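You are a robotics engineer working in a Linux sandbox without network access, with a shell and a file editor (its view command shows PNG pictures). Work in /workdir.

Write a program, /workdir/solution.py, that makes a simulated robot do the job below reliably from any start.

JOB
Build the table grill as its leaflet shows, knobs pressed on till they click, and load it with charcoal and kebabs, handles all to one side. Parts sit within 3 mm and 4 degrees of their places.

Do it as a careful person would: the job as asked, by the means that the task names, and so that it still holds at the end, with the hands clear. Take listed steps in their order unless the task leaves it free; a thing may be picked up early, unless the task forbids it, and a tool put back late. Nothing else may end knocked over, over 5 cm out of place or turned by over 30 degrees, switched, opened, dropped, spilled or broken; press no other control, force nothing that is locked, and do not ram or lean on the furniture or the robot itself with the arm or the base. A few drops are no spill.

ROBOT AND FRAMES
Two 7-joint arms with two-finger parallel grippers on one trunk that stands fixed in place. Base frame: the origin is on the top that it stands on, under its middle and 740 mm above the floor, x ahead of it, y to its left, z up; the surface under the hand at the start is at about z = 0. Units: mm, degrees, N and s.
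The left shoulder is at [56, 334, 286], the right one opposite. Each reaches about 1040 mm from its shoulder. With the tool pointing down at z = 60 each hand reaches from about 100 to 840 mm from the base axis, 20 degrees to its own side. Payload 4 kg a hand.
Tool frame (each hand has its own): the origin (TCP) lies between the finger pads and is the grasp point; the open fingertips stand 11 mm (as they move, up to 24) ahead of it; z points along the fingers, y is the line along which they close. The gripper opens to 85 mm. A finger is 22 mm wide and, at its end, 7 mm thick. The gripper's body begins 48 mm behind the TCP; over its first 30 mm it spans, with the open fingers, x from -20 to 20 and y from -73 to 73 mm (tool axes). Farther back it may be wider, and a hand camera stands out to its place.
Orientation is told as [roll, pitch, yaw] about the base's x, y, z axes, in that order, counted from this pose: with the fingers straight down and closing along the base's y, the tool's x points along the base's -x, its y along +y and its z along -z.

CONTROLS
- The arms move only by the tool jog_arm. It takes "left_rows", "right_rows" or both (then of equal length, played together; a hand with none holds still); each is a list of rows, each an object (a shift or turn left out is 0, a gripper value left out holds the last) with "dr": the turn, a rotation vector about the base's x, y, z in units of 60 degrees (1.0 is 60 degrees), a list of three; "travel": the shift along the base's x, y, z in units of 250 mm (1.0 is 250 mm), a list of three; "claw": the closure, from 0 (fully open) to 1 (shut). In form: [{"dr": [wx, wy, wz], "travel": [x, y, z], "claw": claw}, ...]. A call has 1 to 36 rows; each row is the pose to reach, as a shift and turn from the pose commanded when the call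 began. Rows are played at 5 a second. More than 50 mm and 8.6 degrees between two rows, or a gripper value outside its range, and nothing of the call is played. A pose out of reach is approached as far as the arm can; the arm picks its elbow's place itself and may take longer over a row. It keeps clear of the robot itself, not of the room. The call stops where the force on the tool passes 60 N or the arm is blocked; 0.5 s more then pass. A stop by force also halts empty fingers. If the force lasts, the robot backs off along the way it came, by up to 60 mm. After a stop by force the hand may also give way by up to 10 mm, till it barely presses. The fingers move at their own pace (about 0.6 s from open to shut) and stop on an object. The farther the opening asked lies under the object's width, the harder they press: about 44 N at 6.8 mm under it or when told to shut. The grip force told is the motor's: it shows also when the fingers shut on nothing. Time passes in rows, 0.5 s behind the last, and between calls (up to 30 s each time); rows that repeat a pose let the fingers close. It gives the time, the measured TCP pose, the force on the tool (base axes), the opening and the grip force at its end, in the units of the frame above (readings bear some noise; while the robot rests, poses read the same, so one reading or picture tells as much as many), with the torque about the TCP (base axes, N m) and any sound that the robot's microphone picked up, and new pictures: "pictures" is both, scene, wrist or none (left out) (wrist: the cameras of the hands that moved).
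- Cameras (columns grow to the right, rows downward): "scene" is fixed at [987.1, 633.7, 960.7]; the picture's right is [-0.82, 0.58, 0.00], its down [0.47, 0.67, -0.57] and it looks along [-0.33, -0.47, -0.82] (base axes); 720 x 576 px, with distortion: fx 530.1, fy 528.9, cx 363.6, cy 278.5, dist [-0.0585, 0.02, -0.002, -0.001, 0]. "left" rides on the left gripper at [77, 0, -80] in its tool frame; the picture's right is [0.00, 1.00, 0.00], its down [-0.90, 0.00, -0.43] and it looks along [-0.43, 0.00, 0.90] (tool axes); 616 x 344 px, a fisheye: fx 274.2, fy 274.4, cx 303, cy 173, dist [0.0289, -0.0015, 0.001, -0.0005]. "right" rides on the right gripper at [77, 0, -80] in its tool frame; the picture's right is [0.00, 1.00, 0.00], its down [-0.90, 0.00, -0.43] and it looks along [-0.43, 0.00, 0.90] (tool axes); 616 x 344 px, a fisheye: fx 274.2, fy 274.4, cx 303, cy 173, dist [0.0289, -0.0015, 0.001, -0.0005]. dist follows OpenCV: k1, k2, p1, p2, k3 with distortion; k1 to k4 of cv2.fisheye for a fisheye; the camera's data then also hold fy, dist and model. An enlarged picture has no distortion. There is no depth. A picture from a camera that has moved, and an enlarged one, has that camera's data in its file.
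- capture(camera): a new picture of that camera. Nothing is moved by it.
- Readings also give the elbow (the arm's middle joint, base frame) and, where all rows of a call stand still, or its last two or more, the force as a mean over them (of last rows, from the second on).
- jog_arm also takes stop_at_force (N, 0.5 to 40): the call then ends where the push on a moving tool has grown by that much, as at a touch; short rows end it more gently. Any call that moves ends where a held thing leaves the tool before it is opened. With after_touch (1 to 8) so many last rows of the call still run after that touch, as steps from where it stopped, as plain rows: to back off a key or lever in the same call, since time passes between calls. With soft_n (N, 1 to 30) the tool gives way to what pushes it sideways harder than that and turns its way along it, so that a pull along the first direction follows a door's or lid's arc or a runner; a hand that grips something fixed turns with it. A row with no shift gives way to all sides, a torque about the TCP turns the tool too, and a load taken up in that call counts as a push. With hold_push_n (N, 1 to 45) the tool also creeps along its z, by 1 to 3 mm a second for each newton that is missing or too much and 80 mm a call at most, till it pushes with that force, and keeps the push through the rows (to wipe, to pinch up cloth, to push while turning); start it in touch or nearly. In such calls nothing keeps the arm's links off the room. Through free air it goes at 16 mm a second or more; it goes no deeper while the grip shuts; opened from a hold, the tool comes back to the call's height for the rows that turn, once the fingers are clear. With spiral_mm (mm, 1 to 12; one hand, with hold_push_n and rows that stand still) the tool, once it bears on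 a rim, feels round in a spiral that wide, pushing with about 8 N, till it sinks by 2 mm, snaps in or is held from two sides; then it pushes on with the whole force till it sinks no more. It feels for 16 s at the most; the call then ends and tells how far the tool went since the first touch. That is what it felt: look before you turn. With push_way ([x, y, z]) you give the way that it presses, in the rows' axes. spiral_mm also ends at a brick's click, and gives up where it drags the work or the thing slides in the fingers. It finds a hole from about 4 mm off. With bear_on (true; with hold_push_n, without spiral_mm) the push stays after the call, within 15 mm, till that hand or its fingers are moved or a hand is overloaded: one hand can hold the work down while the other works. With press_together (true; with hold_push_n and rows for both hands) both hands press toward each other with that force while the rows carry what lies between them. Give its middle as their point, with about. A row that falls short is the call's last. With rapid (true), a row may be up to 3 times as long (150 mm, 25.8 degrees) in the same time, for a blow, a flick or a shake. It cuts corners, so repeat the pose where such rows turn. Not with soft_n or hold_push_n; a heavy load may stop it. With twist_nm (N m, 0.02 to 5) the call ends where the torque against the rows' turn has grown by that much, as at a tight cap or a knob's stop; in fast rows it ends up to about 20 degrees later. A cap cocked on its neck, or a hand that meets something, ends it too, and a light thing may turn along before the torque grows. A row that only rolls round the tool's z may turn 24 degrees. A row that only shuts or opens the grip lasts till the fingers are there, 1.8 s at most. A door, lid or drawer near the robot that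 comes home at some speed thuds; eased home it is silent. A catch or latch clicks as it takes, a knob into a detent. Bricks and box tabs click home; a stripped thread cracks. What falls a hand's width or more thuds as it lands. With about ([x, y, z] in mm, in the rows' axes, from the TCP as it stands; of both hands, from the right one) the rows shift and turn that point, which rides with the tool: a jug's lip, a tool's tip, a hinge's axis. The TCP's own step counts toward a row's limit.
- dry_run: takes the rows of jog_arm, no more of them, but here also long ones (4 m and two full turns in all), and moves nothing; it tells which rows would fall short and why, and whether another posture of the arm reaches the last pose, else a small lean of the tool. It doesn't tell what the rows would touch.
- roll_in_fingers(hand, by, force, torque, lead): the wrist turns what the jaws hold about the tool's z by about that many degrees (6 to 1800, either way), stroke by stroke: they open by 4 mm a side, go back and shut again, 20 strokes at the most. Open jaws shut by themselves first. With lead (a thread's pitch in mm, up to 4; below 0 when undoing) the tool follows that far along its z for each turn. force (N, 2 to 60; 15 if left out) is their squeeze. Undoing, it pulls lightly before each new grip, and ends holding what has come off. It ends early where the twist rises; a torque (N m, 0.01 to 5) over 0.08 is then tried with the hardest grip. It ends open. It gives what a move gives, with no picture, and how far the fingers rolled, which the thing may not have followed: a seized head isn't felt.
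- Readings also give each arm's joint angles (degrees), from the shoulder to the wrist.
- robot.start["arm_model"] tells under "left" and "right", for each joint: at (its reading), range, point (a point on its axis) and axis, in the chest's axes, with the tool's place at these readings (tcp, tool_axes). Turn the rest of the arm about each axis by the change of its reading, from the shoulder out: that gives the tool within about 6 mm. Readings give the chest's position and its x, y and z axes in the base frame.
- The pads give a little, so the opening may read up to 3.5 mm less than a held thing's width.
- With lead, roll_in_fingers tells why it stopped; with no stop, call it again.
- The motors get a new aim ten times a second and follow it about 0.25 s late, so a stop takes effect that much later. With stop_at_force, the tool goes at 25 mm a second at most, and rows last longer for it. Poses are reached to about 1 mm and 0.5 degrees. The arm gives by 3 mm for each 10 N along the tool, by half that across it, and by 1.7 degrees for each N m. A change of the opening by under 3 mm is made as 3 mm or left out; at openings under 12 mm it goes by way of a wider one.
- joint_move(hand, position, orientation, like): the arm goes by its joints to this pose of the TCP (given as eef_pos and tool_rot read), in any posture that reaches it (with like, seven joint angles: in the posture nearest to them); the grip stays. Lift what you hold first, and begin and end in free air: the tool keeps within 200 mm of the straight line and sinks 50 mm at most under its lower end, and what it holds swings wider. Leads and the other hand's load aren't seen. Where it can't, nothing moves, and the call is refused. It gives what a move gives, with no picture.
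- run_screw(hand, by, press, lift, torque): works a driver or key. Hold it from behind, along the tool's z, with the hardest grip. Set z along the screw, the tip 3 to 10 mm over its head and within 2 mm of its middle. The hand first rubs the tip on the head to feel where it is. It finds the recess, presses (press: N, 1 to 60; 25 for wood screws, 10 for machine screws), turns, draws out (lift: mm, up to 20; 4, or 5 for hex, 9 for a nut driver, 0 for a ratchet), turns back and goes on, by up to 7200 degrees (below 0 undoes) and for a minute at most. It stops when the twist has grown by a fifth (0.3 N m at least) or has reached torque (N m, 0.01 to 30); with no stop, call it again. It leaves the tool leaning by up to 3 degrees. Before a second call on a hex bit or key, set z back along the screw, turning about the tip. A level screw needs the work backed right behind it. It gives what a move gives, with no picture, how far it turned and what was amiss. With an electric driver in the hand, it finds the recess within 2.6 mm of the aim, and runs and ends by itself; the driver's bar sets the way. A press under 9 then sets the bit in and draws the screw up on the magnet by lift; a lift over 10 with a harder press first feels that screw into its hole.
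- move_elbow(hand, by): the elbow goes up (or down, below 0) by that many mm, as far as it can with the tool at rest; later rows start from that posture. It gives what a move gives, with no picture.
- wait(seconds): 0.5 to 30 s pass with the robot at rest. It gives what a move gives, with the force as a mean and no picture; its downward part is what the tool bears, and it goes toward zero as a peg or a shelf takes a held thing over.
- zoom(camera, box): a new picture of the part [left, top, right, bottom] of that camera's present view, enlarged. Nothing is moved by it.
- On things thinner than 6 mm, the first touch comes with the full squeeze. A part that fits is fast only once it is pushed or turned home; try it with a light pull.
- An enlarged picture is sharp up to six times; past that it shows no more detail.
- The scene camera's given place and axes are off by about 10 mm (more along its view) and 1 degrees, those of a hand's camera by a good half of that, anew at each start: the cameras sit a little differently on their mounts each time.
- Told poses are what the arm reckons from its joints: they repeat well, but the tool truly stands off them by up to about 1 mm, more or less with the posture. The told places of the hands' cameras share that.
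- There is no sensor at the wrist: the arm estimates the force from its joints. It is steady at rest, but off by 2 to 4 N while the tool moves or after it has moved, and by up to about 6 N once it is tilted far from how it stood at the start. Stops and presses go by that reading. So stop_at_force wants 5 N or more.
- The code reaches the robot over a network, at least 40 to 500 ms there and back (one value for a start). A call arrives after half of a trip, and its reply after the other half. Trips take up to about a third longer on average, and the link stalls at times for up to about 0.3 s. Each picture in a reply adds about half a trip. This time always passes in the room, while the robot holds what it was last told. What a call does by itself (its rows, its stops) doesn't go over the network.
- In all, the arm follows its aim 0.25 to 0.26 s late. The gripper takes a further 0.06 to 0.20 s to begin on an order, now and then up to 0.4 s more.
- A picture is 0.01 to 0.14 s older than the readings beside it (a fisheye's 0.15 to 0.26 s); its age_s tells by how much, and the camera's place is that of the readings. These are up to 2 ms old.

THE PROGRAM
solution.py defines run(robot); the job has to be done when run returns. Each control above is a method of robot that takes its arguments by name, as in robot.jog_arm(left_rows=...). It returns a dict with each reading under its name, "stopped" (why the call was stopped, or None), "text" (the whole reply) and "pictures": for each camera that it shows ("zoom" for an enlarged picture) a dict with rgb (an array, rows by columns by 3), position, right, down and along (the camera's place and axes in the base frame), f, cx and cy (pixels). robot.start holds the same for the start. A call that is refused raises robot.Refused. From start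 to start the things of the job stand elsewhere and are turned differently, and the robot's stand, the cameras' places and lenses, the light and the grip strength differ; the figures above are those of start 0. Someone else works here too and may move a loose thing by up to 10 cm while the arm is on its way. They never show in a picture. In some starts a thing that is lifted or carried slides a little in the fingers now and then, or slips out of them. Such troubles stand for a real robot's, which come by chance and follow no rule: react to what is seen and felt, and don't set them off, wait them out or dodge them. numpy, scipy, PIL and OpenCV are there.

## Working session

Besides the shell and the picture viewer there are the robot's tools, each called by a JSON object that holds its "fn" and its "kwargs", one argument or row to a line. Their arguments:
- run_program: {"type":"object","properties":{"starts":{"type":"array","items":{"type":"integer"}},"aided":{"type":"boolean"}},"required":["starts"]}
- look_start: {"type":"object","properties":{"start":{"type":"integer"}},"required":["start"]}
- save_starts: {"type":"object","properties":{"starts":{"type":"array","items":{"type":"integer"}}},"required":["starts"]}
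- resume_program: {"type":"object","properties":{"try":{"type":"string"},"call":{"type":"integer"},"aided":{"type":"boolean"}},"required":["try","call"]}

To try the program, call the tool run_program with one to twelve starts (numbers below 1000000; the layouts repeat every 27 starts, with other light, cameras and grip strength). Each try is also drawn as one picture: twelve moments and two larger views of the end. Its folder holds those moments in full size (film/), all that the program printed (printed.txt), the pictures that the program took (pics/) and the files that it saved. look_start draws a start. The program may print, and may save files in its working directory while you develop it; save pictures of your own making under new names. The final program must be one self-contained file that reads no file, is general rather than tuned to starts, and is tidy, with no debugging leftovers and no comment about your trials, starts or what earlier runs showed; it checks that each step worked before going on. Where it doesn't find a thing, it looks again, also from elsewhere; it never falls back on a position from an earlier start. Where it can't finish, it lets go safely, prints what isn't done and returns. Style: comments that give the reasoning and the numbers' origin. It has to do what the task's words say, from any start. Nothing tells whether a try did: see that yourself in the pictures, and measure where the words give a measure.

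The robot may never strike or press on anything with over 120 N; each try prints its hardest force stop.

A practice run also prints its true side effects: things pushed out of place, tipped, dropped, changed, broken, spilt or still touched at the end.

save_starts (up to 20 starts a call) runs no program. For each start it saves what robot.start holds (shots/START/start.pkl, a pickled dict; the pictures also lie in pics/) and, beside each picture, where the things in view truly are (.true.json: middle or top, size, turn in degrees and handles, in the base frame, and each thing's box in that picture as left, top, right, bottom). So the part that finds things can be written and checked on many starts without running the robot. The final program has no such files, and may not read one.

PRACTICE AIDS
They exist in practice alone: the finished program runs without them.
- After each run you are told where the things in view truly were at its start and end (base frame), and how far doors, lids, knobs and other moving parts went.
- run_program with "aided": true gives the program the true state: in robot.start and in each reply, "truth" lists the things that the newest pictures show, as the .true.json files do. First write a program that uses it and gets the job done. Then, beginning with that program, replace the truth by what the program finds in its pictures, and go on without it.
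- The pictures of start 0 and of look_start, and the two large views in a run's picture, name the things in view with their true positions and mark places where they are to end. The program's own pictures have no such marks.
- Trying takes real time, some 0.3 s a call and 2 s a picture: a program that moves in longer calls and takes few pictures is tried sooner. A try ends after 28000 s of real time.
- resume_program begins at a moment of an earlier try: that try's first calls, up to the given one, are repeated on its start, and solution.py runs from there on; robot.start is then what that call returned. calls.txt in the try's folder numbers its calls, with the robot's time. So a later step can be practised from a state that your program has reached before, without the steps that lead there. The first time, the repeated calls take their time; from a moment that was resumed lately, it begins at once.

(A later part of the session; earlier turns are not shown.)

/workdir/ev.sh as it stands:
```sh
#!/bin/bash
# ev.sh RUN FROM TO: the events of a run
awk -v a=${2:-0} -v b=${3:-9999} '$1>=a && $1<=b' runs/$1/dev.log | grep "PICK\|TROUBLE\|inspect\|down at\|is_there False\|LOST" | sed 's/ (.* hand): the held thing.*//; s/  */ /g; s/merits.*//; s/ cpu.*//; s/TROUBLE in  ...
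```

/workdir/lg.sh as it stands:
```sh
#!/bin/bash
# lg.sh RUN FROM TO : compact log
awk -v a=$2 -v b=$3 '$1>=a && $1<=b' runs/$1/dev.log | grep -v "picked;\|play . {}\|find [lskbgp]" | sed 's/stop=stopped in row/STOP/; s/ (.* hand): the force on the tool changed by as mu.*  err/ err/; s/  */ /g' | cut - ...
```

{"fn": "run_program", "kwargs": {
  "starts": [112,113,114,115,116,117],
  "aided": true
}}

```text
start 112: the program ran to its end; ended at 1079 s after 452 calls; force stops 0; side effects: none; picture: runs/045_start112/film.png
truly, at the start (base frame, mm): black grill frame middle [551.0, 76.0, 60.0], turned 84.0 degrees; steel ash pan middle [760.0, -193.0, 10.0], turned 97.0 degrees; iron coal grate middle [464.0, 415.0, 13.0], turned 85.0 degrees; long grill wall middle [547.0, -265.0, 55.0], turned 125.0 degrees; short grill wall middle [616.0, -218.0, 55.0], turned 125.0 degrees; long grill wall middle [513.0, -289.0, 55.0], turned 125.0 degrees; short grill wall middle [582.0, -242.0, 55.0], turned 125.0 degrees; charcoal briquette middle [808.0, -8.0, 14.0], turned 130.0 degrees; charcoal briquette middle [713.0, -13.0, 14.0], turned -72.0 degrees; charcoal briquette middle [776.0, 57.0, 14.0], turned 95.0 degrees; charcoal briquette middle [690.0, 145.0, 14.0], turned 84.0 degrees; charcoal briquette middle [759.0, 204.0, 14.0], turned 97.0 degrees; seekh kebab middle [671.0, 283.0, 16.0], turned 88.0 degrees; seekh kebab middle [673.0, 339.0, 16.0], turned 88.0 degrees; seekh kebab middle [675.0, 395.0, 16.0], turned 88.0 degrees; seekh kebab middle [677.0, 451.0, 16.0], turned 88.0 degrees
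truly, at the end (base frame, mm): black grill frame middle [551.0, 76.0, 60.0], turned 84.0 degrees; steel ash pan middle [551.0, 76.0, 28.0], turned 84.0 degrees; iron coal grate middle [551.0, 75.0, 45.0], turned 84.0 degrees; long grill wall middle [486.0, 82.0, 63.0], turned -96.0 degrees; short grill wall middle [538.0, -49.0, 63.0], turned 174.0 degrees; long grill wall middle [615.0, 69.0, 63.0], turned -96.0 degrees; short grill wall middle [562.0, 200.0, 63.0], turned 174.0 degrees; charcoal briquette middle [543.0, -8.0, 56.0], turned -95.0 degrees; charcoal briquette middle [550.0, 76.0, 56.0], turned 84.0 degrees; charcoal briquette middle [555.0, 118.0, 56.0], turned -96.0 degrees; charcoal briquette middle [547.0, 33.0, 56.0], turned -95.0 degrees; charcoal briquette middle [559.0, 159.0, 56.0], turned -96.0 degrees; seekh kebab middle [568.0, 49.0, 98.0], turned 84.0 degrees; seekh kebab middle [563.0, -1.0, 98.0], turned 84.0 degrees; seekh kebab middle [578.0, 149.0, 98.0], turned 84.0 degrees; seekh kebab middle [573.0, 99.0, 98.0], turned 84.0 degrees
Trouble: a knob doesn't go into its place
The grill is built and loaded.
real 1616 s, cpu 215 s, 452 calls

start 113: the program ran to its end; ended at 839 s after 368 calls; force stops 0; side effects: none; picture: runs/045_start113/film.png
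truly, at the start (base frame, mm): black grill frame middle [550.0, 94.0, 60.0], turned 90.0 degrees; steel ash pan middle [751.0, -251.0, 10.0], turned 81.0 degrees; iron coal grate middle [382.0, 427.0, 13.0], turned -85.0 degrees; long grill wall middle [443.0, -219.0, 55.0], turned 93.0 degrees; short grill wall middle [527.0, -215.0, 55.0], turned 93.0 degrees; long grill wall middle [401.0, -221.0, 55.0], turned 93.0 degrees; short grill wall middle [485.0, -217.0, 55.0], turned 93.0 degrees; charcoal briquette middle [679.0, 12.0, 14.0], turned -105.0 degrees; charcoal briquette middle [727.0, -71.0, 14.0], turned 84.0 degrees; charcoal briquette middle [776.0, 28.0, 14.0], turned 111.0 degrees; charcoal briquette middle [774.0, 130.0, 14.0], turned 112.0 degrees; charcoal briquette middle [731.0, 222.0, 14.0], turned 120.0 degrees; seekh kebab middle [671.0, 326.0, 16.0], turned 102.0 degrees; seekh kebab middle [659.0, 381.0, 16.0], turned 102.0 degrees; seekh kebab middle [647.0, 435.0, 16.0], turned 102.0 degrees; seekh kebab middle [635.0, 490.0, 16.0], turned 102.0 degrees
truly, at the end (base frame, mm): black grill frame middle [550.0, 94.0, 60.0], turned 90.0 degrees; steel ash pan middle [549.0, 94.0, 28.0], turned 90.0 degrees; iron coal grate middle [550.0, 94.0, 45.0], turned -89.0 degrees; long grill wall middle [485.0, 94.0, 63.0], turned -90.0 degrees; short grill wall middle [551.0, -31.0, 63.0], turned -180.0 degrees; long grill wall middle [615.0, 95.0, 63.0], turned 90.0 degrees; short grill wall middle [549.0, 219.0, 63.0], turned 0.0 degrees; charcoal briquette middle [550.0, 135.0, 56.0], turned 91.0 degrees; charcoal briquette middle [550.0, 93.0, 56.0], turned 90.0 degrees; charcoal briquette middle [549.0, 52.0, 56.0], turned 90.0 degrees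; charcoal briquette middle [548.0, 178.0, 56.0], turned -90.0 degrees; charcoal briquette middle [550.0, 10.0, 56.0], turned 91.0 degrees; seekh kebab middle [570.0, 120.0, 98.0], turned 91.0 degrees; seekh kebab middle [570.0, 20.0, 98.0], turned 90.0 degrees; seekh kebab middle [569.0, 169.0, 98.0], turned 90.0 degrees; seekh kebab middle [570.0, 70.0, 98.0], turned 91.0 degrees
The grill is built and loaded.
real 1239 s, cpu 165 s, 368 calls

start 114: the program ran to its end; ended at 891 s after 363 calls; force stops 0; side effects: none; picture: runs/045_start114/film.png
truly, at the start (base frame, mm): black grill frame middle [550.0, 80.0, 60.0], turned 90.0 degrees; steel ash pan middle [720.0, -277.0, 10.0], turned -88.0 degrees; iron coal grate middle [459.0, 439.0, 13.0], turned 88.0 degrees; long grill wall middle [535.0, -256.0, 55.0], turned 82.0 degrees; short grill wall middle [619.0, -267.0, 55.0], turned 82.0 degrees; long grill wall middle [494.0, -250.0, 55.0], turned 82.0 degrees; short grill wall middle [577.0, -261.0, 55.0], turned 82.0 degrees; charcoal briquette middle [827.0, 9.0, 14.0], turned -171.0 degrees; charcoal briquette middle [775.0, 169.0, 14.0], turned 130.0 degrees; charcoal briquette middle [680.0, 64.0, 14.0], turned 105.0 degrees; charcoal briquette middle [771.0, -77.0, 14.0], turned -21.0 degrees; charcoal briquette middle [700.0, -18.0, 14.0], turned 14.0 degrees; seekh kebab middle [714.0, 277.0, 16.0], turned 89.0 degrees; seekh kebab middle [715.0, 333.0, 16.0], turned 89.0 degrees; seekh kebab middle [715.0, 389.0, 16.0], turned 89.0 degrees; seekh kebab middle [716.0, 445.0, 16.0], turned 89.0 degrees
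truly, at the end (base frame, mm): black grill frame middle [550.0, 80.0, 60.0], turned 90.0 degrees; steel ash pan middle [550.0, 79.0, 28.0], turned 90.0 degrees; iron coal grate middle [551.0, 80.0, 45.0], turned 90.0 degrees; long grill wall middle [485.0, 79.0, 63.0], turned -90.0 degrees; short grill wall middle [550.0, -45.0, 63.0], turned -180.0 degrees; long grill wall middle [616.0, 80.0, 63.0], turned 90.0 degrees; short grill wall middle [550.0, 205.0, 63.0], turned 180.0 degrees; charcoal briquette middle [550.0, 165.0, 56.0], turned 90.0 degrees; charcoal briquette middle [550.0, -4.0, 56.0], turned 90.0 degrees; charcoal briquette middle [551.0, 122.0, 56.0], turned -90.0 degrees; charcoal briquette middle [550.0, 80.0, 56.0], turned 90.0 degrees; charcoal briquette middle [551.0, 38.0, 56.0], turned -90.0 degrees; seekh kebab middle [570.0, 56.0, 98.0], turned 90.0 degrees; seekh kebab middle [571.0, 155.0, 98.0], turned 90.0 degrees; seekh kebab middle [569.0, 5.0, 98.0], turned 90.0 degrees; seekh kebab middle [571.0, 105.0, 98.0], turned 90.0 degrees
The grill is built and loaded.
real 1356 s, cpu 157 s, 363 calls

start 115: the program ran to its end; ended at 1020 s after 374 calls; force stops 0; side effects: none; picture: runs/045_start115/film.png
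truly, at the start (base frame, mm): black grill frame middle [554.0, 63.0, 60.0], turned 90.0 degrees; steel ash pan middle [752.0, -245.0, 10.0], turned 104.0 degrees; iron coal grate middle [403.0, 387.0, 13.0], turned 11.0 degrees; long grill wall middle [547.0, -252.0, 55.0], turned 84.0 degrees; short grill wall middle [630.0, -261.0, 55.0], turned 84.0 degrees; long grill wall middle [505.0, -248.0, 55.0], turned 84.0 degrees; short grill wall middle [589.0, -257.0, 55.0], turned 84.0 degrees; charcoal briquette middle [679.0, -11.0, 14.0], turned -120.0 degrees; charcoal briquette middle [776.0, 5.0, 14.0], turned 108.0 degrees; charcoal briquette middle [800.0, 103.0, 14.0], turned 76.0 degrees; charcoal briquette middle [684.0, 87.0, 14.0], turned -109.0 degrees; charcoal briquette middle [734.0, 160.0, 14.0], turned 97.0 degrees; seekh kebab middle [691.0, 328.0, 16.0], turned 84.0 degrees; seekh kebab middle [697.0, 384.0, 16.0], turned 84.0 degrees; seekh kebab middle [702.0, 440.0, 16.0], turned 84.0 degrees; seekh kebab middle [708.0, 495.0, 16.0], turned 84.0 degrees
truly, at the end (base frame, mm): black grill frame middle [554.0, 63.0, 60.0], turned 90.0 degrees; steel ash pan middle [554.0, 63.0, 28.0], turned 90.0 degrees; iron coal grate middle [555.0, 64.0, 45.0], turned 90.0 degrees; long grill wall middle [489.0, 65.0, 63.0], turned -90.0 degrees; short grill wall middle [554.0, 189.0, 63.0], turned 180.0 degrees; long grill wall middle [618.0, 63.0, 63.0], turned 90.0 degrees; short grill wall middle [553.0, -61.0, 63.0], turned 180.0 degrees; charcoal briquette middle [554.0, 106.0, 56.0], turned -90.0 degrees; charcoal briquette middle [554.0, -20.0, 56.0], turned -90.0 degrees; charcoal briquette middle [555.0, 148.0, 56.0], turned -91.0 degrees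; charcoal briquette middle [555.0, 63.0, 56.0], turned 90.0 degrees; charcoal briquette middle [553.0, 21.0, 56.0], turned -90.0 degrees; seekh kebab middle [574.0, 38.0, 98.0], turned 90.0 degrees; seekh kebab middle [573.0, 138.0, 98.0], turned 89.0 degrees; seekh kebab middle [574.0, -12.0, 98.0], turned 90.0 degrees; seekh kebab middle [575.0, 88.0, 98.0], turned 90.0 degrees
The grill is built and loaded.
real 1518 s, cpu 194 s, 374 calls

start 116: the program ran to its end; ended at 840 s after 372 calls; force stops 0; side effects: none; picture: runs/045_start116/film.png
truly, at the start (base frame, mm): black grill frame middle [565.0, 109.0, 60.0], turned 90.0 degrees; steel ash pan middle [698.0, -279.0, 10.0], turned 90.0 degrees; iron coal grate middle [467.0, 427.0, 13.0], turned -100.0 degrees; long grill wall middle [498.0, -158.0, 55.0], turned 107.0 degrees; short grill wall middle [578.0, -134.0, 55.0], turned 107.0 degrees; long grill wall middle [458.0, -170.0, 55.0], turned 107.0 degrees; short grill wall middle [538.0, -146.0, 55.0], turned 107.0 degrees; charcoal briquette middle [737.0, -60.0, 14.0], turned 41.0 degrees; charcoal briquette middle [719.0, 16.0, 14.0], turned 100.0 degrees; charcoal briquette middle [711.0, 142.0, 14.0], turned 83.0 degrees; charcoal briquette middle [798.0, 118.0, 14.0], turned 68.0 degrees; charcoal briquette middle [738.0, 228.0, 14.0], turned 97.0 degrees; seekh kebab middle [704.0, 335.0, 16.0], turned 100.0 degrees; seekh kebab middle [695.0, 390.0, 16.0], turned 100.0 degrees; seekh kebab middle [686.0, 445.0, 16.0], turned 100.0 degrees; seekh kebab middle [676.0, 500.0, 16.0], turned 100.0 degrees
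truly, at the end (base frame, mm): black grill frame middle [565.0, 109.0, 60.0], turned 90.0 degrees; steel ash pan middle [565.0, 108.0, 28.0], turned 90.0 degrees; iron coal grate middle [565.0, 108.0, 45.0], turned -90.0 degrees; long grill wall middle [630.0, 109.0, 63.0], turned 90.0 degrees; short grill wall middle [565.0, 234.0, 63.0], turned -180.0 degrees; long grill wall middle [499.0, 109.0, 63.0], turned -90.0 degrees; short grill wall middle [564.0, -16.0, 63.0], turned 180.0 degrees; charcoal briquette middle [564.0, 193.0, 56.0], turned 90.0 degrees; charcoal briquette middle [565.0, 109.0, 56.0], turned 89.0 degrees; charcoal briquette middle [565.0, 150.0, 56.0], turned -90.0 degrees; charcoal briquette middle [565.0, 67.0, 56.0], turned -90.0 degrees; charcoal briquette middle [564.0, 24.0, 56.0], turned 90.0 degrees; seekh kebab middle [583.0, 83.0, 98.0], turned 89.0 degrees; seekh kebab middle [585.0, 184.0, 98.0], turned 89.0 degrees; seekh kebab middle [585.0, 34.0, 98.0], turned 90.0 degrees; seekh kebab middle [584.0, 133.0, 98.0], turned 89.0 degrees
The grill is built and loaded.
real 1314 s, cpu 167 s, 372 calls

start 117: the program ran to its end; ended at 890 s after 366 calls; force stops 0; side effects: none; picture: runs/045_start117/film.png
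truly, at the start (base frame, mm): black grill frame middle [582.0, 99.0, 60.0], turned 89.0 degrees; steel ash pan middle [754.0, -234.0, 10.0], turned -73.0 degrees; iron coal grate middle [476.0, 382.0, 13.0], turned 89.0 degrees; long grill wall middle [545.0, -255.0, 55.0], turned 81.0 degrees; short grill wall middle [628.0, -268.0, 55.0], turned 81.0 degrees; long grill wall middle [503.0, -249.0, 55.0], turned 81.0 degrees; short grill wall middle [586.0, -262.0, 55.0], turned 81.0 degrees; charcoal briquette middle [736.0, -37.0, 14.0], turned 85.0 degrees; charcoal briquette middle [579.0, -94.0, 14.0], turned -88.0 degrees; charcoal briquette middle [752.0, 85.0, 14.0], turned 108.0 degrees; charcoal briquette middle [756.0, 150.0, 14.0], turned 88.0 degrees; charcoal briquette middle [798.0, 212.0, 14.0], turned 70.0 degrees; seekh kebab middle [712.0, 302.0, 16.0], turned 97.0 degrees; seekh kebab middle [705.0, 358.0, 16.0], turned 97.0 degrees; seekh kebab middle [698.0, 413.0, 16.0], turned 97.0 degrees; seekh kebab middle [690.0, 469.0, 16.0], turned 97.0 degrees
truly, at the end (base frame, mm): black grill frame middle [582.0, 99.0, 60.0], turned 89.0 degrees; steel ash pan middle [581.0, 99.0, 28.0], turned -91.0 degrees; iron coal grate middle [582.0, 99.0, 45.0], turned -91.0 degrees; long grill wall middle [647.0, 98.0, 63.0], turned -91.0 degrees; short grill wall middle [579.0, -26.0, 63.0], turned 179.0 degrees; long grill wall middle [517.0, 100.0, 63.0], turned -91.0 degrees; short grill wall middle [585.0, 225.0, 63.0], turned 179.0 degrees; charcoal briquette middle [582.0, 57.0, 56.0], turned -91.0 degrees; charcoal briquette middle [580.0, 16.0, 56.0], turned 89.0 degrees; charcoal briquette middle [583.0, 99.0, 56.0], turned 89.0 degrees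; charcoal briquette middle [584.0, 183.0, 56.0], turned -91.0 degrees; charcoal briquette middle [583.0, 141.0, 56.0], turned -91.0 degrees; seekh kebab middle [602.0, 74.0, 98.0], turned 89.0 degrees; seekh kebab middle [603.0, 173.0, 98.0], turned 89.0 degrees; seekh kebab middle [601.0, 24.0, 98.0], turned 89.0 degrees; seekh kebab middle [603.0, 124.0, 98.0], turned 89.0 degrees
The grill is built and loaded.
real 1307 s, cpu 161 s, 366 calls
```

```bash
cd /workdir; for s in 112 113 114 115 116 117; do echo $s $(grep -c snap runs/045_start$s/dev.log) $(grep -c PICK runs/045_start$s/dev.log); done; n=$(grep TROUBLE runs/045_start112/dev.log | awk '{print $1}'); ./lg.sh 045_start112 $((n-45)) $((n+70)) 170 | grep -v "suggest\|~" | sed 's/ M \[[^]]*\]//' | cut -c1-165 | head -50
```

```text
112 4 21
113 4 19
114 4 19
115 4 20
116 4 19
117 4 19
195 PICK knob left [828.4 183.2 0.0 | 150.0 0.0] lean 24 / 24 w 25 cpu 95
197 locate 1.1 [1.1 0.1 0.0] 0.81/32 across 0.79
198 play l [9.0] err [-0.9 -0.1 -0.4] F [0.6 1.5 1.7] gap 41.6 G 0
199 locate 0.1 [-0.1 0.0 0.0] 0.90/40 across 0.76
200 to [125.0 65.0 109.0 | 30.0 0.0]
203 measure in hand [0.0 -0.1 0.1 -0.1 0.3 -0.0] F [] frame [-3.2 -0.6 -0.2 0.0] 1.00/40 0.76/74 0.44/9 0.90/362 
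205 play l [9.0] STOP 7 err [0.3 0.3 11.7] F [-0.1 0.2 -0.1] gap 24.8 G 40
206 play l [9.0] STOP 4 err [0.1 0.1 10.9] F [0.3 1.2 -1.9] gap 23.2 G 40
209 measure in hand [3.3 0.2 -1.0 -0.0 -5.7 0.0] F [] frame [0.5 -0.2 -0.2 0.0] 1.00/24 0.80/71 0.20/5 0.89/364 
211 play l [9.0] STOP 8 err [0.4 1.2 9.7] F [0.9 1.7 -0.6] gap 23.2 G 40
212 play l [9.0] STOP 3 err [0.5 0.3 10.3] F [0.9 0.8 1.4] gap 23.2 G 40
214 swing left [222.1 499.1 635.9] -> [212.1 422.8 666.7] fault 38 -> 0
217 measure in hand [1.5 -0.3 -1.1 0.0 -6.0 -0.1] F [] frame [-1.0 0.0 -0.0 0.0] 1.00/24 0.79/95 0.17/6 0.89/359 
219 play l [9.0] STOP 8 err [1.2 1.8 10.6] F [2.4 4.0 -2.4] gap 23.2 G 40
220 play l [9.0] STOP 4 err [0.5 1.4 11.3] F [2.4 2.3 -2.9] gap 23.2 G 40
223 measure in hand [0.9 0.3 0.4 0.1 -3.4 0.1] F [] frame [-1.9 -0.2 -0.0 -0.0] 1.00/24 0.80/97 0.43/7 0.86/328 
225 play l [9.0] STOP 6 err [-0.7 -1.1 12.0] F [-0.2 0.8 0.2] gap 23.2 G 40
226 play l [9.0] STOP 4 err [-0.4 -1.0 12.0] F [0.1 0.4 0.5] gap 23.2 G 40
229 measure in hand [1.0 -0.2 -0.5 0.0 -2.4 -0.0] F [] frame [-1.0 -0.0 -0.3 0.0] 1.00/24 0.59/106 0.44/9 0.86/333 
231 play l [9.0] STOP 6 err [0.2 0.6 12.7] F [0.8 -0.4 -0.5] gap 23.2 G 40
232 play l [9.0] STOP 4 err [0.1 0.5 12.7] F [0.7 0.2 0.0] gap 23.2 G 40
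234 swing left [210.0 507.9 635.9] -> [212.2 471.1 652.1] fault 36 -> 0
237 measure in hand [0.1 0.4 0.1 0.1 -0.8 0.1] F [] frame [2.5 0.4 -0.1 -0.0] 1.00/24 0.63/103 0.18/11 0.88/365 
239 play l [9.0] STOP 6 err [-0.5 0.5 12.6] F [0.0 1.5 1.2] gap 23.2 G 40
240 play l [9.0] STOP 4 err [-0.3 0.2 12.6] F [0.8 0.1 0.1] gap 23.2 G 40
240 TROUBLE in seat a knob doesn't go into its place 1.00/24 0.63/103 0.18/11 0.88/365 0.80
240 down at [827.4 183.6 0.0 | 150.0 0.0]
242 play l [9.0] err [0.4 0.2 1.5] F [1.3 0.6 2.8] gap 23.2 G 39
265 frame again [0.0 -0.0 0.0 -0.0 -0.0 -0.0] 0.91
275 inspect True knob [829.0 182.2 0.0 | 0.0 0.0] -> [828.3 182.6 -0.1 | -0.0 1.0] 1.00/42 0.97/40 0.57/42 across 0.72 tone 0.98 merit 149 clear True cpu 109
275 PICK knob left [828.3 182.6 -0.1 | 150.0 1.0] lean 23 / 24 w 25 cpu 110
277 locate 0.8 [0.7 -0.5 0.0] 0.81/32 across 0.79
278 play l [9.0] err [0.0 -0.1 -0.0] F [1.7 0.3 -0.5] gap 41.6 G 0
279 locate 0.4 [0.4 -0.1 0.0] 0.88/40 across 0.73
280 to [125.0 65.0 109.0 | 150.0 0.0]
283 measure in hand [-0.6 0.1 0.0 -0.2 1.7 -0.0] F [] frame [3.4 0.1 -0.0 -0.0] 1.00/30 1.00/47 1.00/31 0.90/368 
285 play l [9.0] err [0.6 0.3 2.7] F [0.4 -0.3 2.8] gap 23.2 G 40
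290 play l [9.0] STOP 1 err [0.6 0.1 8.1] F [2.3 0.9 1.7] gap 0.0 G 29
291 play l [35, [0, 0, -1], 3] snap err [0.0 -0.3 -1.5] F [-0.2 3.3 34.1] gap 0.0 G 30
292 PICK briquette left [713.0 -13.2 0.0 | -161.7 0.0] lean 12 / 12 w 54 cpu 118
294 locate 0.3 [0.1 0.1 0.3] 1.00/86 across 1.00
295 play l [9.0] err [-0.3 -0.3 -0.5] F [0.1 0.0 0.5] gap 71.6 G 0
296 locate 0.4 [-0.4 0.0 -0.0] 1.00/102 across 1.00
297 to [0.0 0.0 42.5 | -90.0 0.0]
300 measure in hand [0.7 -0.0 -1.5 -0.1 -0.1 0.0] F [] frame [0.5 0.2 0.9 -0.0] 0.93/91 0.94/18 1.00/64 1.00/64 0.14/35 0.92/83 0.89/327 1.00/92 1.00/77 1.00/34 1.00
302 play l [9.0] err [-0.2 0.1 1.8] F [2.0 -0.7 3.4] gap 54.0 G 40
306 measure SEATED [-0.5 0.3 0.4 0.4 0.0 -0.3] TRUE [-0.1 1.0 -0.8] (meas [0.2 0.5 0.4]) tilt 0 frame [0.2 -0.3 -0.2 -0.0] 0.91/86 0.87/39 1.00/54 1.00/55 0.71/35 1.
306 PICK briquette left [759.1 204.6 0.0 | -173.2 0.0] lean 18 / 18 w 54 cpu 126
308 locate 0.4 [0.2 0.2 0.2] 1.00/100 across 1.00
309 play l [9.0] err [0.4 -0.2 -0.5] F [1.1 0.0 -0.6] gap 71.6 G 0
```

{"fn": "run_program", "kwargs": {
  "starts": [118,119,120,121,122,123],
  "aided": true
}}

```text
start 118: the program ran to its end; ended at 980 s after 401 calls; force stops 0; side effects: none; picture: runs/046_start118/film.png
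truly, at the start (base frame, mm): black grill frame middle [536.0, 64.0, 60.0], turned 89.0 degrees; steel ash pan middle [744.0, -276.0, 10.0], turned 80.0 degrees; iron coal grate middle [360.0, 440.0, 13.0], turned 62.0 degrees; long grill wall middle [509.0, -212.0, 55.0], turned 102.0 degrees; short grill wall middle [591.0, -195.0, 55.0], turned 102.0 degrees; long grill wall middle [468.0, -221.0, 55.0], turned 102.0 degrees; short grill wall middle [550.0, -204.0, 55.0], turned 102.0 degrees; charcoal briquette middle [748.0, -39.0, 14.0], turned -161.0 degrees; charcoal briquette middle [672.0, -57.0, 14.0], turned 77.0 degrees; charcoal briquette middle [665.0, 105.0, 14.0], turned 106.0 degrees; charcoal briquette middle [670.0, 183.0, 14.0], turned 54.0 degrees; charcoal briquette middle [753.0, 190.0, 14.0], turned 120.0 degrees; seekh kebab middle [680.0, 340.0, 16.0], turned 90.0 degrees; seekh kebab middle [680.0, 396.0, 16.0], turned 90.0 degrees; seekh kebab middle [679.0, 452.0, 16.0], turned 90.0 degrees; seekh kebab middle [679.0, 508.0, 16.0], turned 90.0 degrees
truly, at the end (base frame, mm): black grill frame middle [536.0, 64.0, 60.0], turned 89.0 degrees; steel ash pan middle [536.0, 65.0, 28.0], turned 90.0 degrees; iron coal grate middle [536.0, 64.0, 45.0], turned -91.0 degrees; long grill wall middle [601.0, 63.0, 63.0], turned 89.0 degrees; short grill wall middle [536.0, -61.0, 63.0], turned 180.0 degrees; long grill wall middle [471.0, 65.0, 63.0], turned -91.0 degrees; short grill wall middle [537.0, 189.0, 63.0], turned -1.0 degrees; charcoal briquette middle [535.0, -20.0, 56.0], turned 89.0 degrees; charcoal briquette middle [536.0, 64.0, 56.0], turned -91.0 degrees; charcoal briquette middle [537.0, 106.0, 56.0], turned -91.0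 degrees; charcoal briquette middle [538.0, 147.0, 56.0], turned -91.0 degrees; charcoal briquette middle [535.0, 22.0, 56.0], turned -91.0 degrees; seekh kebab middle [556.0, 39.0, 98.0], turned 89.0 degrees; seekh kebab middle [556.0, -11.0, 98.0], turned 89.0 degrees; seekh kebab middle [557.0, 138.0, 98.0], turned 89.0 degrees; seekh kebab middle [556.0, 89.0, 98.0], turned 89.0 degrees
Trouble: a pan isn't where it was
The grill is built and loaded.
real 1373 s, cpu 172 s, 401 calls

start 119: the program ran to its end; ended at 885 s after 405 calls; force stops 0; side effects: none; picture: runs/046_start119/film.png
truly, at the start (base frame, mm): black grill frame middle [554.0, 97.0, 60.0], turned 87.0 degrees; steel ash pan middle [750.0, -291.0, 10.0], turned 90.0 degrees; iron coal grate middle [481.0, 385.0, 13.0], turned 94.0 degrees; long grill wall middle [553.0, -235.0, 55.0], turned 93.0 degrees; short grill wall middle [637.0, -230.0, 55.0], turned 93.0 degrees; long grill wall middle [511.0, -238.0, 55.0], turned 93.0 degrees; short grill wall middle [595.0, -233.0, 55.0], turned 93.0 degrees; charcoal briquette middle [688.0, -98.0, 14.0], turned -131.0 degrees; charcoal briquette middle [769.0, -24.0, 14.0], turned 78.0 degrees; charcoal briquette middle [779.0, 47.0, 14.0], turned 85.0 degrees; charcoal briquette middle [753.0, 122.0, 14.0], turned 98.0 degrees; charcoal briquette middle [743.0, 207.0, 14.0], turned 173.0 degrees; seekh kebab middle [676.0, 302.0, 16.0], turned 89.0 degrees; seekh kebab middle [676.0, 358.0, 16.0], turned 89.0 degrees; seekh kebab middle [677.0, 414.0, 16.0], turned 89.0 degrees; seekh kebab middle [678.0, 470.0, 16.0], turned 89.0 degrees
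truly, at the end (base frame, mm): black grill frame middle [554.0, 97.0, 60.0], turned 87.0 degrees; steel ash pan middle [554.0, 97.0, 28.0], turned 87.0 degrees; iron coal grate middle [554.0, 98.0, 45.0], turned 87.0 degrees; long grill wall middle [620.0, 94.0, 63.0], turned 87.0 degrees; short grill wall middle [548.0, -27.0, 63.0], turned 177.0 degrees; long grill wall middle [490.0, 101.0, 63.0], turned -93.0 degrees; short grill wall middle [562.0, 223.0, 63.0], turned 177.0 degrees; charcoal briquette middle [558.0, 140.0, 56.0], turned -93.0 degrees; charcoal briquette middle [549.0, 14.0, 56.0], turned 87.0 degrees; charcoal briquette middle [555.0, 98.0, 56.0], turned -93.0 degrees; charcoal briquette middle [553.0, 55.0, 56.0], turned -93.0 degrees; charcoal briquette middle [560.0, 181.0, 56.0], turned -93.0 degrees; seekh kebab middle [575.0, 121.0, 98.0], turned 86.0 degrees; seekh kebab middle [578.0, 171.0, 98.0], turned 87.0 degrees; seekh kebab middle [571.0, 22.0, 98.0], turned 87.0 degrees; seekh kebab middle [574.0, 72.0, 98.0], turned 87.0 degrees
Trouble: a knob isn't where it was
The grill is built and loaded.
real 1268 s, cpu 149 s, 405 calls

start 120: the program ran to its end; ended at 964 s after 430 calls; force stops 0; side effects: none; picture: runs/046_start120/film.png
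truly, at the start (base frame, mm): black grill frame middle [563.0, 101.0, 60.0], turned 91.0 degrees; steel ash pan middle [770.0, -292.0, 10.0], turned 93.0 degrees; iron coal grate middle [379.0, 409.0, 13.0], turned 17.0 degrees; long grill wall middle [556.0, -211.0, 55.0], turned 89.0 degrees; short grill wall middle [640.0, -212.0, 55.0], turned 89.0 degrees; long grill wall middle [514.0, -210.0, 55.0], turned 89.0 degrees; short grill wall middle [598.0, -212.0, 55.0], turned 89.0 degrees; charcoal briquette middle [665.0, -71.0, 14.0], turned -87.0 degrees; charcoal briquette middle [779.0, -109.0, 14.0], turned -42.0 degrees; charcoal briquette middle [783.0, 26.0, 14.0], turned -105.0 degrees; charcoal briquette middle [709.0, 144.0, 14.0], turned 93.0 degrees; charcoal briquette middle [720.0, 210.0, 14.0], turned 178.0 degrees; seekh kebab middle [672.0, 311.0, 16.0], turned 90.0 degrees; seekh kebab middle [672.0, 367.0, 16.0], turned 90.0 degrees; seekh kebab middle [672.0, 423.0, 16.0], turned 90.0 degrees; seekh kebab middle [671.0, 479.0, 16.0], turned 90.0 degrees
truly, at the end (base frame, mm): black grill frame middle [563.0, 101.0, 60.0], turned 91.0 degrees; steel ash pan middle [564.0, 101.0, 28.0], turned 91.0 degrees; iron coal grate middle [564.0, 101.0, 45.0], turned 91.0 degrees; long grill wall middle [629.0, 102.0, 63.0], turned 91.0 degrees; short grill wall middle [562.0, 227.0, 63.0], turned -179.0 degrees; long grill wall middle [498.0, 99.0, 63.0], turned -89.0 degrees; short grill wall middle [566.0, -23.0, 63.0], turned -179.0 degrees; charcoal briquette middle [562.0, 143.0, 56.0], turned -89.0 degrees; charcoal briquette middle [561.0, 185.0, 56.0], turned 91.0 degrees; charcoal briquette middle [563.0, 101.0, 56.0], turned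 91.0 degrees; charcoal briquette middle [566.0, 17.0, 56.0], turned 91.0 degrees; charcoal briquette middle [564.0, 59.0, 56.0], turned -89.0 degrees; seekh kebab middle [584.0, 77.0, 98.0], turned 91.0 degrees; seekh kebab middle [585.0, 27.0, 98.0], turned 91.0 degrees; seekh kebab middle [582.0, 176.0, 98.0], turned 91.0 degrees; seekh kebab middle [583.0, 126.0, 98.0], turned 91.0 degrees
Trouble: a grate isn't where it was
Trouble: the left arm was stopped in row 4 (left hand): the held thing left the tool
The grill is built and loaded.
real 1398 s, cpu 181 s, 430 calls

start 121: the program ran to its end; ended at 1513 s after 634 calls; force stops 0; side effects: none; picture: runs/046_start121/film.png
truly, at the start (base frame, mm): black grill frame middle [534.0, 80.0, 60.0], turned 96.0 degrees; steel ash pan middle [727.0, -232.0, 10.0], turned 101.0 degrees; iron coal grate middle [443.0, 372.0, 13.0], turned 81.0 degrees; long grill wall middle [487.0, -251.0, 55.0], turned 112.0 degrees; short grill wall middle [565.0, -219.0, 55.0], turned 112.0 degrees; long grill wall middle [448.0, -267.0, 55.0], turned 112.0 degrees; short grill wall middle [526.0, -235.0, 55.0], turned 112.0 degrees; charcoal briquette middle [797.0, -3.0, 14.0], turned 98.0 degrees; charcoal briquette middle [720.0, 7.0, 14.0], turned 76.0 degrees; charcoal briquette middle [820.0, 210.0, 14.0], turned -169.0 degrees; charcoal briquette middle [776.0, 88.0, 14.0], turned 77.0 degrees; charcoal briquette middle [744.0, 163.0, 14.0], turned -80.0 degrees; seekh kebab middle [685.0, 296.0, 16.0], turned 90.0 degrees; seekh kebab middle [685.0, 352.0, 16.0], turned 90.0 degrees; seekh kebab middle [685.0, 408.0, 16.0], turned 90.0 degrees; seekh kebab middle [685.0, 464.0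, 16.0], turned 90.0 degrees
truly, at the end (base frame, mm): black grill frame middle [534.0, 80.0, 60.0], turned 96.0 degrees; steel ash pan middle [534.0, 81.0, 28.0], turned 96.0 degrees; iron coal grate middle [534.0, 80.0, 45.0], turned 96.0 degrees; long grill wall middle [469.0, 74.0, 63.0], turned -84.0 degrees; short grill wall middle [546.0, -44.0, 63.0], turned -174.0 degrees; long grill wall middle [599.0, 87.0, 63.0], turned 96.0 degrees; short grill wall middle [522.0, 205.0, 63.0], turned 6.0 degrees; charcoal briquette middle [531.0, 122.0, 56.0], turned 96.0 degrees; charcoal briquette middle [539.0, 38.0, 56.0], turned -84.0 degrees; charcoal briquette middle [534.0, 80.0, 56.0], turned 96.0 degrees; charcoal briquette middle [525.0, 164.0, 56.0], turned -84.0 degrees; charcoal briquette middle [542.0, -3.0, 56.0], turned -84.0 degrees; seekh kebab middle [685.0, 296.0, 16.0], turned 90.0 degrees; seekh kebab middle [666.0, 328.0, 16.0], turned 91.0 degrees; seekh kebab middle [546.0, 157.0, 98.0], turned 95.0 degrees; seekh kebab middle [562.0, 9.0, 98.0], turned 96.0 degrees
Trouble: a kebab isn't where it was
Trouble: no hand can bring a kebab to its place
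Trouble: no hand can bring a kebab to its place
Trouble: no hand can bring a kebab to its place
Trouble: no hand can bring a kebab to its place
Trouble: no hand can bring a kebab to its place
Trouble: no hand can bring a kebab to its place
Trouble: no hand can bring a kebab to its place
Trouble: no hand can bring a kebab to its place
Trouble: no hand can bring a kebab to its place
Trouble: no hand can bring a kebab to its place
Not done: 2 x kebab
real 1956 s, cpu 287 s, 634 calls

start 122: the program ran to its end; ended at 925 s after 371 calls; force stops 0; side effects: none; picture: runs/046_start122/film.png
truly, at the start (base frame, mm): black grill frame middle [549.0, 65.0, 60.0], turned 86.0 degrees; steel ash pan middle [760.0, -214.0, 10.0], turned 91.0 degrees; iron coal grate middle [499.0, 376.0, 13.0], turned 93.0 degrees; long grill wall middle [541.0, -235.0, 55.0], turned 104.0 degrees; short grill wall middle [622.0, -215.0, 55.0], turned 104.0 degrees; long grill wall middle [500.0, -245.0, 55.0], turned 104.0 degrees; short grill wall middle [581.0, -225.0, 55.0], turned 104.0 degrees; charcoal briquette middle [793.0, -51.0, 14.0], turned -124.0 degrees; charcoal briquette middle [779.0, 18.0, 14.0], turned 102.0 degrees; charcoal briquette middle [762.0, 79.0, 14.0], turned 83.0 degrees; charcoal briquette middle [796.0, 154.0, 14.0], turned 91.0 degrees; charcoal briquette middle [751.0, 213.0, 14.0], turned 86.0 degrees; seekh kebab middle [705.0, 290.0, 16.0], turned 88.0 degrees; seekh kebab middle [707.0, 346.0, 16.0], turned 88.0 degrees; seekh kebab middle [709.0, 402.0, 16.0], turned 88.0 degrees; seekh kebab middle [711.0, 458.0, 16.0], turned 88.0 degrees
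truly, at the end (base frame, mm): black grill frame middle [549.0, 65.0, 60.0], turned 86.0 degrees; steel ash pan middle [549.0, 65.0, 28.0], turned 86.0 degrees; iron coal grate middle [549.0, 66.0, 45.0], turned -94.0 degrees; long grill wall middle [484.0, 69.0, 63.0], turned -94.0 degrees; short grill wall middle [539.0, -60.0, 63.0], turned 176.0 degrees; long grill wall middle [614.0, 59.0, 63.0], turned 86.0 degrees; short grill wall middle [558.0, 189.0, 63.0], turned -4.0 degrees; charcoal briquette middle [543.0, -18.0, 56.0], turned -95.0 degrees; charcoal briquette middle [552.0, 107.0, 56.0], turned -94.0 degrees; charcoal briquette middle [547.0, 22.0, 56.0], turned -94.0 degrees; charcoal briquette middle [550.0, 65.0, 56.0], turned 86.0 degrees; charcoal briquette middle [555.0, 149.0, 56.0], turned -94.0 degrees; seekh kebab middle [570.0, 88.0, 98.0], turned 85.0 degrees; seekh kebab middle [574.0, 138.0, 98.0], turned 85.0 degrees; seekh kebab middle [564.0, -12.0, 98.0], turned 85.0 degrees; seekh kebab middle [568.0, 38.0, 98.0], turned 85.0 degrees
The grill is built and loaded.
real 1336 s, cpu 178 s, 371 calls

start 123: the program ran to its end; ended at 904 s after 398 calls; force stops 0; side effects: none; picture: runs/046_start123/film.png
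truly, at the start (base frame, mm): black grill frame middle [550.0, 80.0, 60.0], turned 90.0 degrees; steel ash pan middle [735.0, -237.0, 10.0], turned 65.0 degrees; iron coal grate middle [459.0, 387.0, 13.0], turned -92.0 degrees; long grill wall middle [495.0, -241.0, 55.0], turned 96.0 degrees; short grill wall middle [579.0, -233.0, 55.0], turned 96.0 degrees; long grill wall middle [454.0, -245.0, 55.0], turned 96.0 degrees; short grill wall middle [537.0, -237.0, 55.0], turned 96.0 degrees; charcoal briquette middle [683.0, 33.0, 14.0], turned 64.0 degrees; charcoal briquette middle [717.0, 110.0, 14.0], turned 121.0 degrees; charcoal briquette middle [798.0, 89.0, 14.0], turned 144.0 degrees; charcoal briquette middle [438.0, 120.0, 14.0], turned 1.0 degrees; charcoal briquette middle [758.0, 213.0, 14.0], turned 177.0 degrees; seekh kebab middle [700.0, 344.0, 16.0], turned 89.0 degrees; seekh kebab middle [700.0, 400.0, 16.0], turned 89.0 degrees; seekh kebab middle [701.0, 456.0, 16.0], turned 89.0 degrees; seekh kebab middle [701.0, 512.0, 16.0], turned 89.0 degrees
truly, at the end (base frame, mm): black grill frame middle [550.0, 80.0, 60.0], turned 90.0 degrees; steel ash pan middle [550.0, 79.0, 28.0], turned 90.0 degrees; iron coal grate middle [550.0, 80.0, 45.0], turned -90.0 degrees; long grill wall middle [485.0, 80.0, 63.0], turned -90.0 degrees; short grill wall middle [550.0, -45.0, 63.0], turned 180.0 degrees; long grill wall middle [615.0, 80.0, 63.0], turned 90.0 degrees; short grill wall middle [550.0, 205.0, 63.0], turned 180.0 degrees; charcoal briquette middle [551.0, 38.0, 56.0], turned -90.0 degrees; charcoal briquette middle [549.0, 164.0, 56.0], turned -90.0 degrees; charcoal briquette middle [551.0, 80.0, 56.0], turned 90.0 degrees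; charcoal briquette middle [549.0, 123.0, 56.0], turned 90.0 degrees; charcoal briquette middle [551.0, -4.0, 56.0], turned 90.0 degrees; seekh kebab middle [571.0, 55.0, 98.0], turned 90.0 degrees; seekh kebab middle [570.0, 156.0, 98.0], turned 90.0 degrees; seekh kebab middle [570.0, 6.0, 98.0], turned 90.0 degrees; seekh kebab middle [569.0, 106.0, 98.0], turned 90.0 degrees
Trouble: a kebab isn't where it was
The grill is built and loaded.
real 1295 s, cpu 156 s, 398 calls
```

```bash
cd /workdir; ./ev.sh 046_start121 330 420 | cut -c1-150; cat last.py | head -20; python - <<'EOF'
import cv2,glob
f=sorted(glob.glob('/workdir/runs/046_start121/fits/*inspect*'))[0]
im=cv2.imread(f);cv2.imwrite('/workdir/view/v.png',cv2.resize(im,None,fx=.6,fy=.6,interpolation=cv2.INTER_AREA))
EOF
```

```text
341 PICK kebab left [666.0 463.2 4.0 | -0.2 0.0] lean 12 / 12 w 14
355 T:advance no hand can bring a kebab to its place 0.96/133 0.94/80 1.00/24 0.98/173 0.88/292 1.00/86 0.97/94 1.00/34 1.00/15 0.88
385 inspect True kebab [665.3 295.4 4.0 | -0.3 0.0] -> [665.1 295.1 5.3 | -0.2 0.6] 0.98/180 0.99/178 0.98/180 across 0.96 tone 0.88 merit 5
385 T:advance no hand can bring a kebab to its place 0.98/180 0.99/178 0.98/180 0.96
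415 inspect True kebab [646.9 326.1 4.0 | 1.0 0.0] -> [646.7 326.8 5.9 | 0.9 0.4] 0.97/180 0.99/182 0.99/181 across 1.00 tone 0.87 merit 523
415 T:advance no hand can bring a kebab to its place 0.97/180 0.99/182 0.98/181 0.99
# last.py RUN[:call]... : the last wide scene zoom of each run, tiled
import sys,pickle,cv2,numpy as np
out=[]
for a in sys.argv[1:]:
    run,_,upto=a.partition(':');best=None
    with open(f'runs/{run}/trace.pkl','rb') as h:
        for n in range(int(upto or 99999)+1):
            try: name,kw,r=pickle.load(h)
            except Exception: break
            if name=='zoom' and kw['camera']=='scene' and kw['box'][2]-kw['box'][0]>400: best=r['pictures']['zoom']['rgb']
    im=cv2.imdecode(best,1)[:,:,::-1];h,w=im.shape[:2];im=(255*(im/np.percentile(im,99)).clip(0,1)**.8).astype(np.uint8)
    out.append(cv2.resize(im[int(h*.12):int(h*.92),int(w*.08):int(w*.85)],(600,560)))
out+=[0*out[0]]*(len(out)%2 if len(out)>1 else 0)
cv2.imwrite('view/v.png',np.vstack([np.hstack(out[i:i+2]) for i in range(0,len(out),2)]))
```

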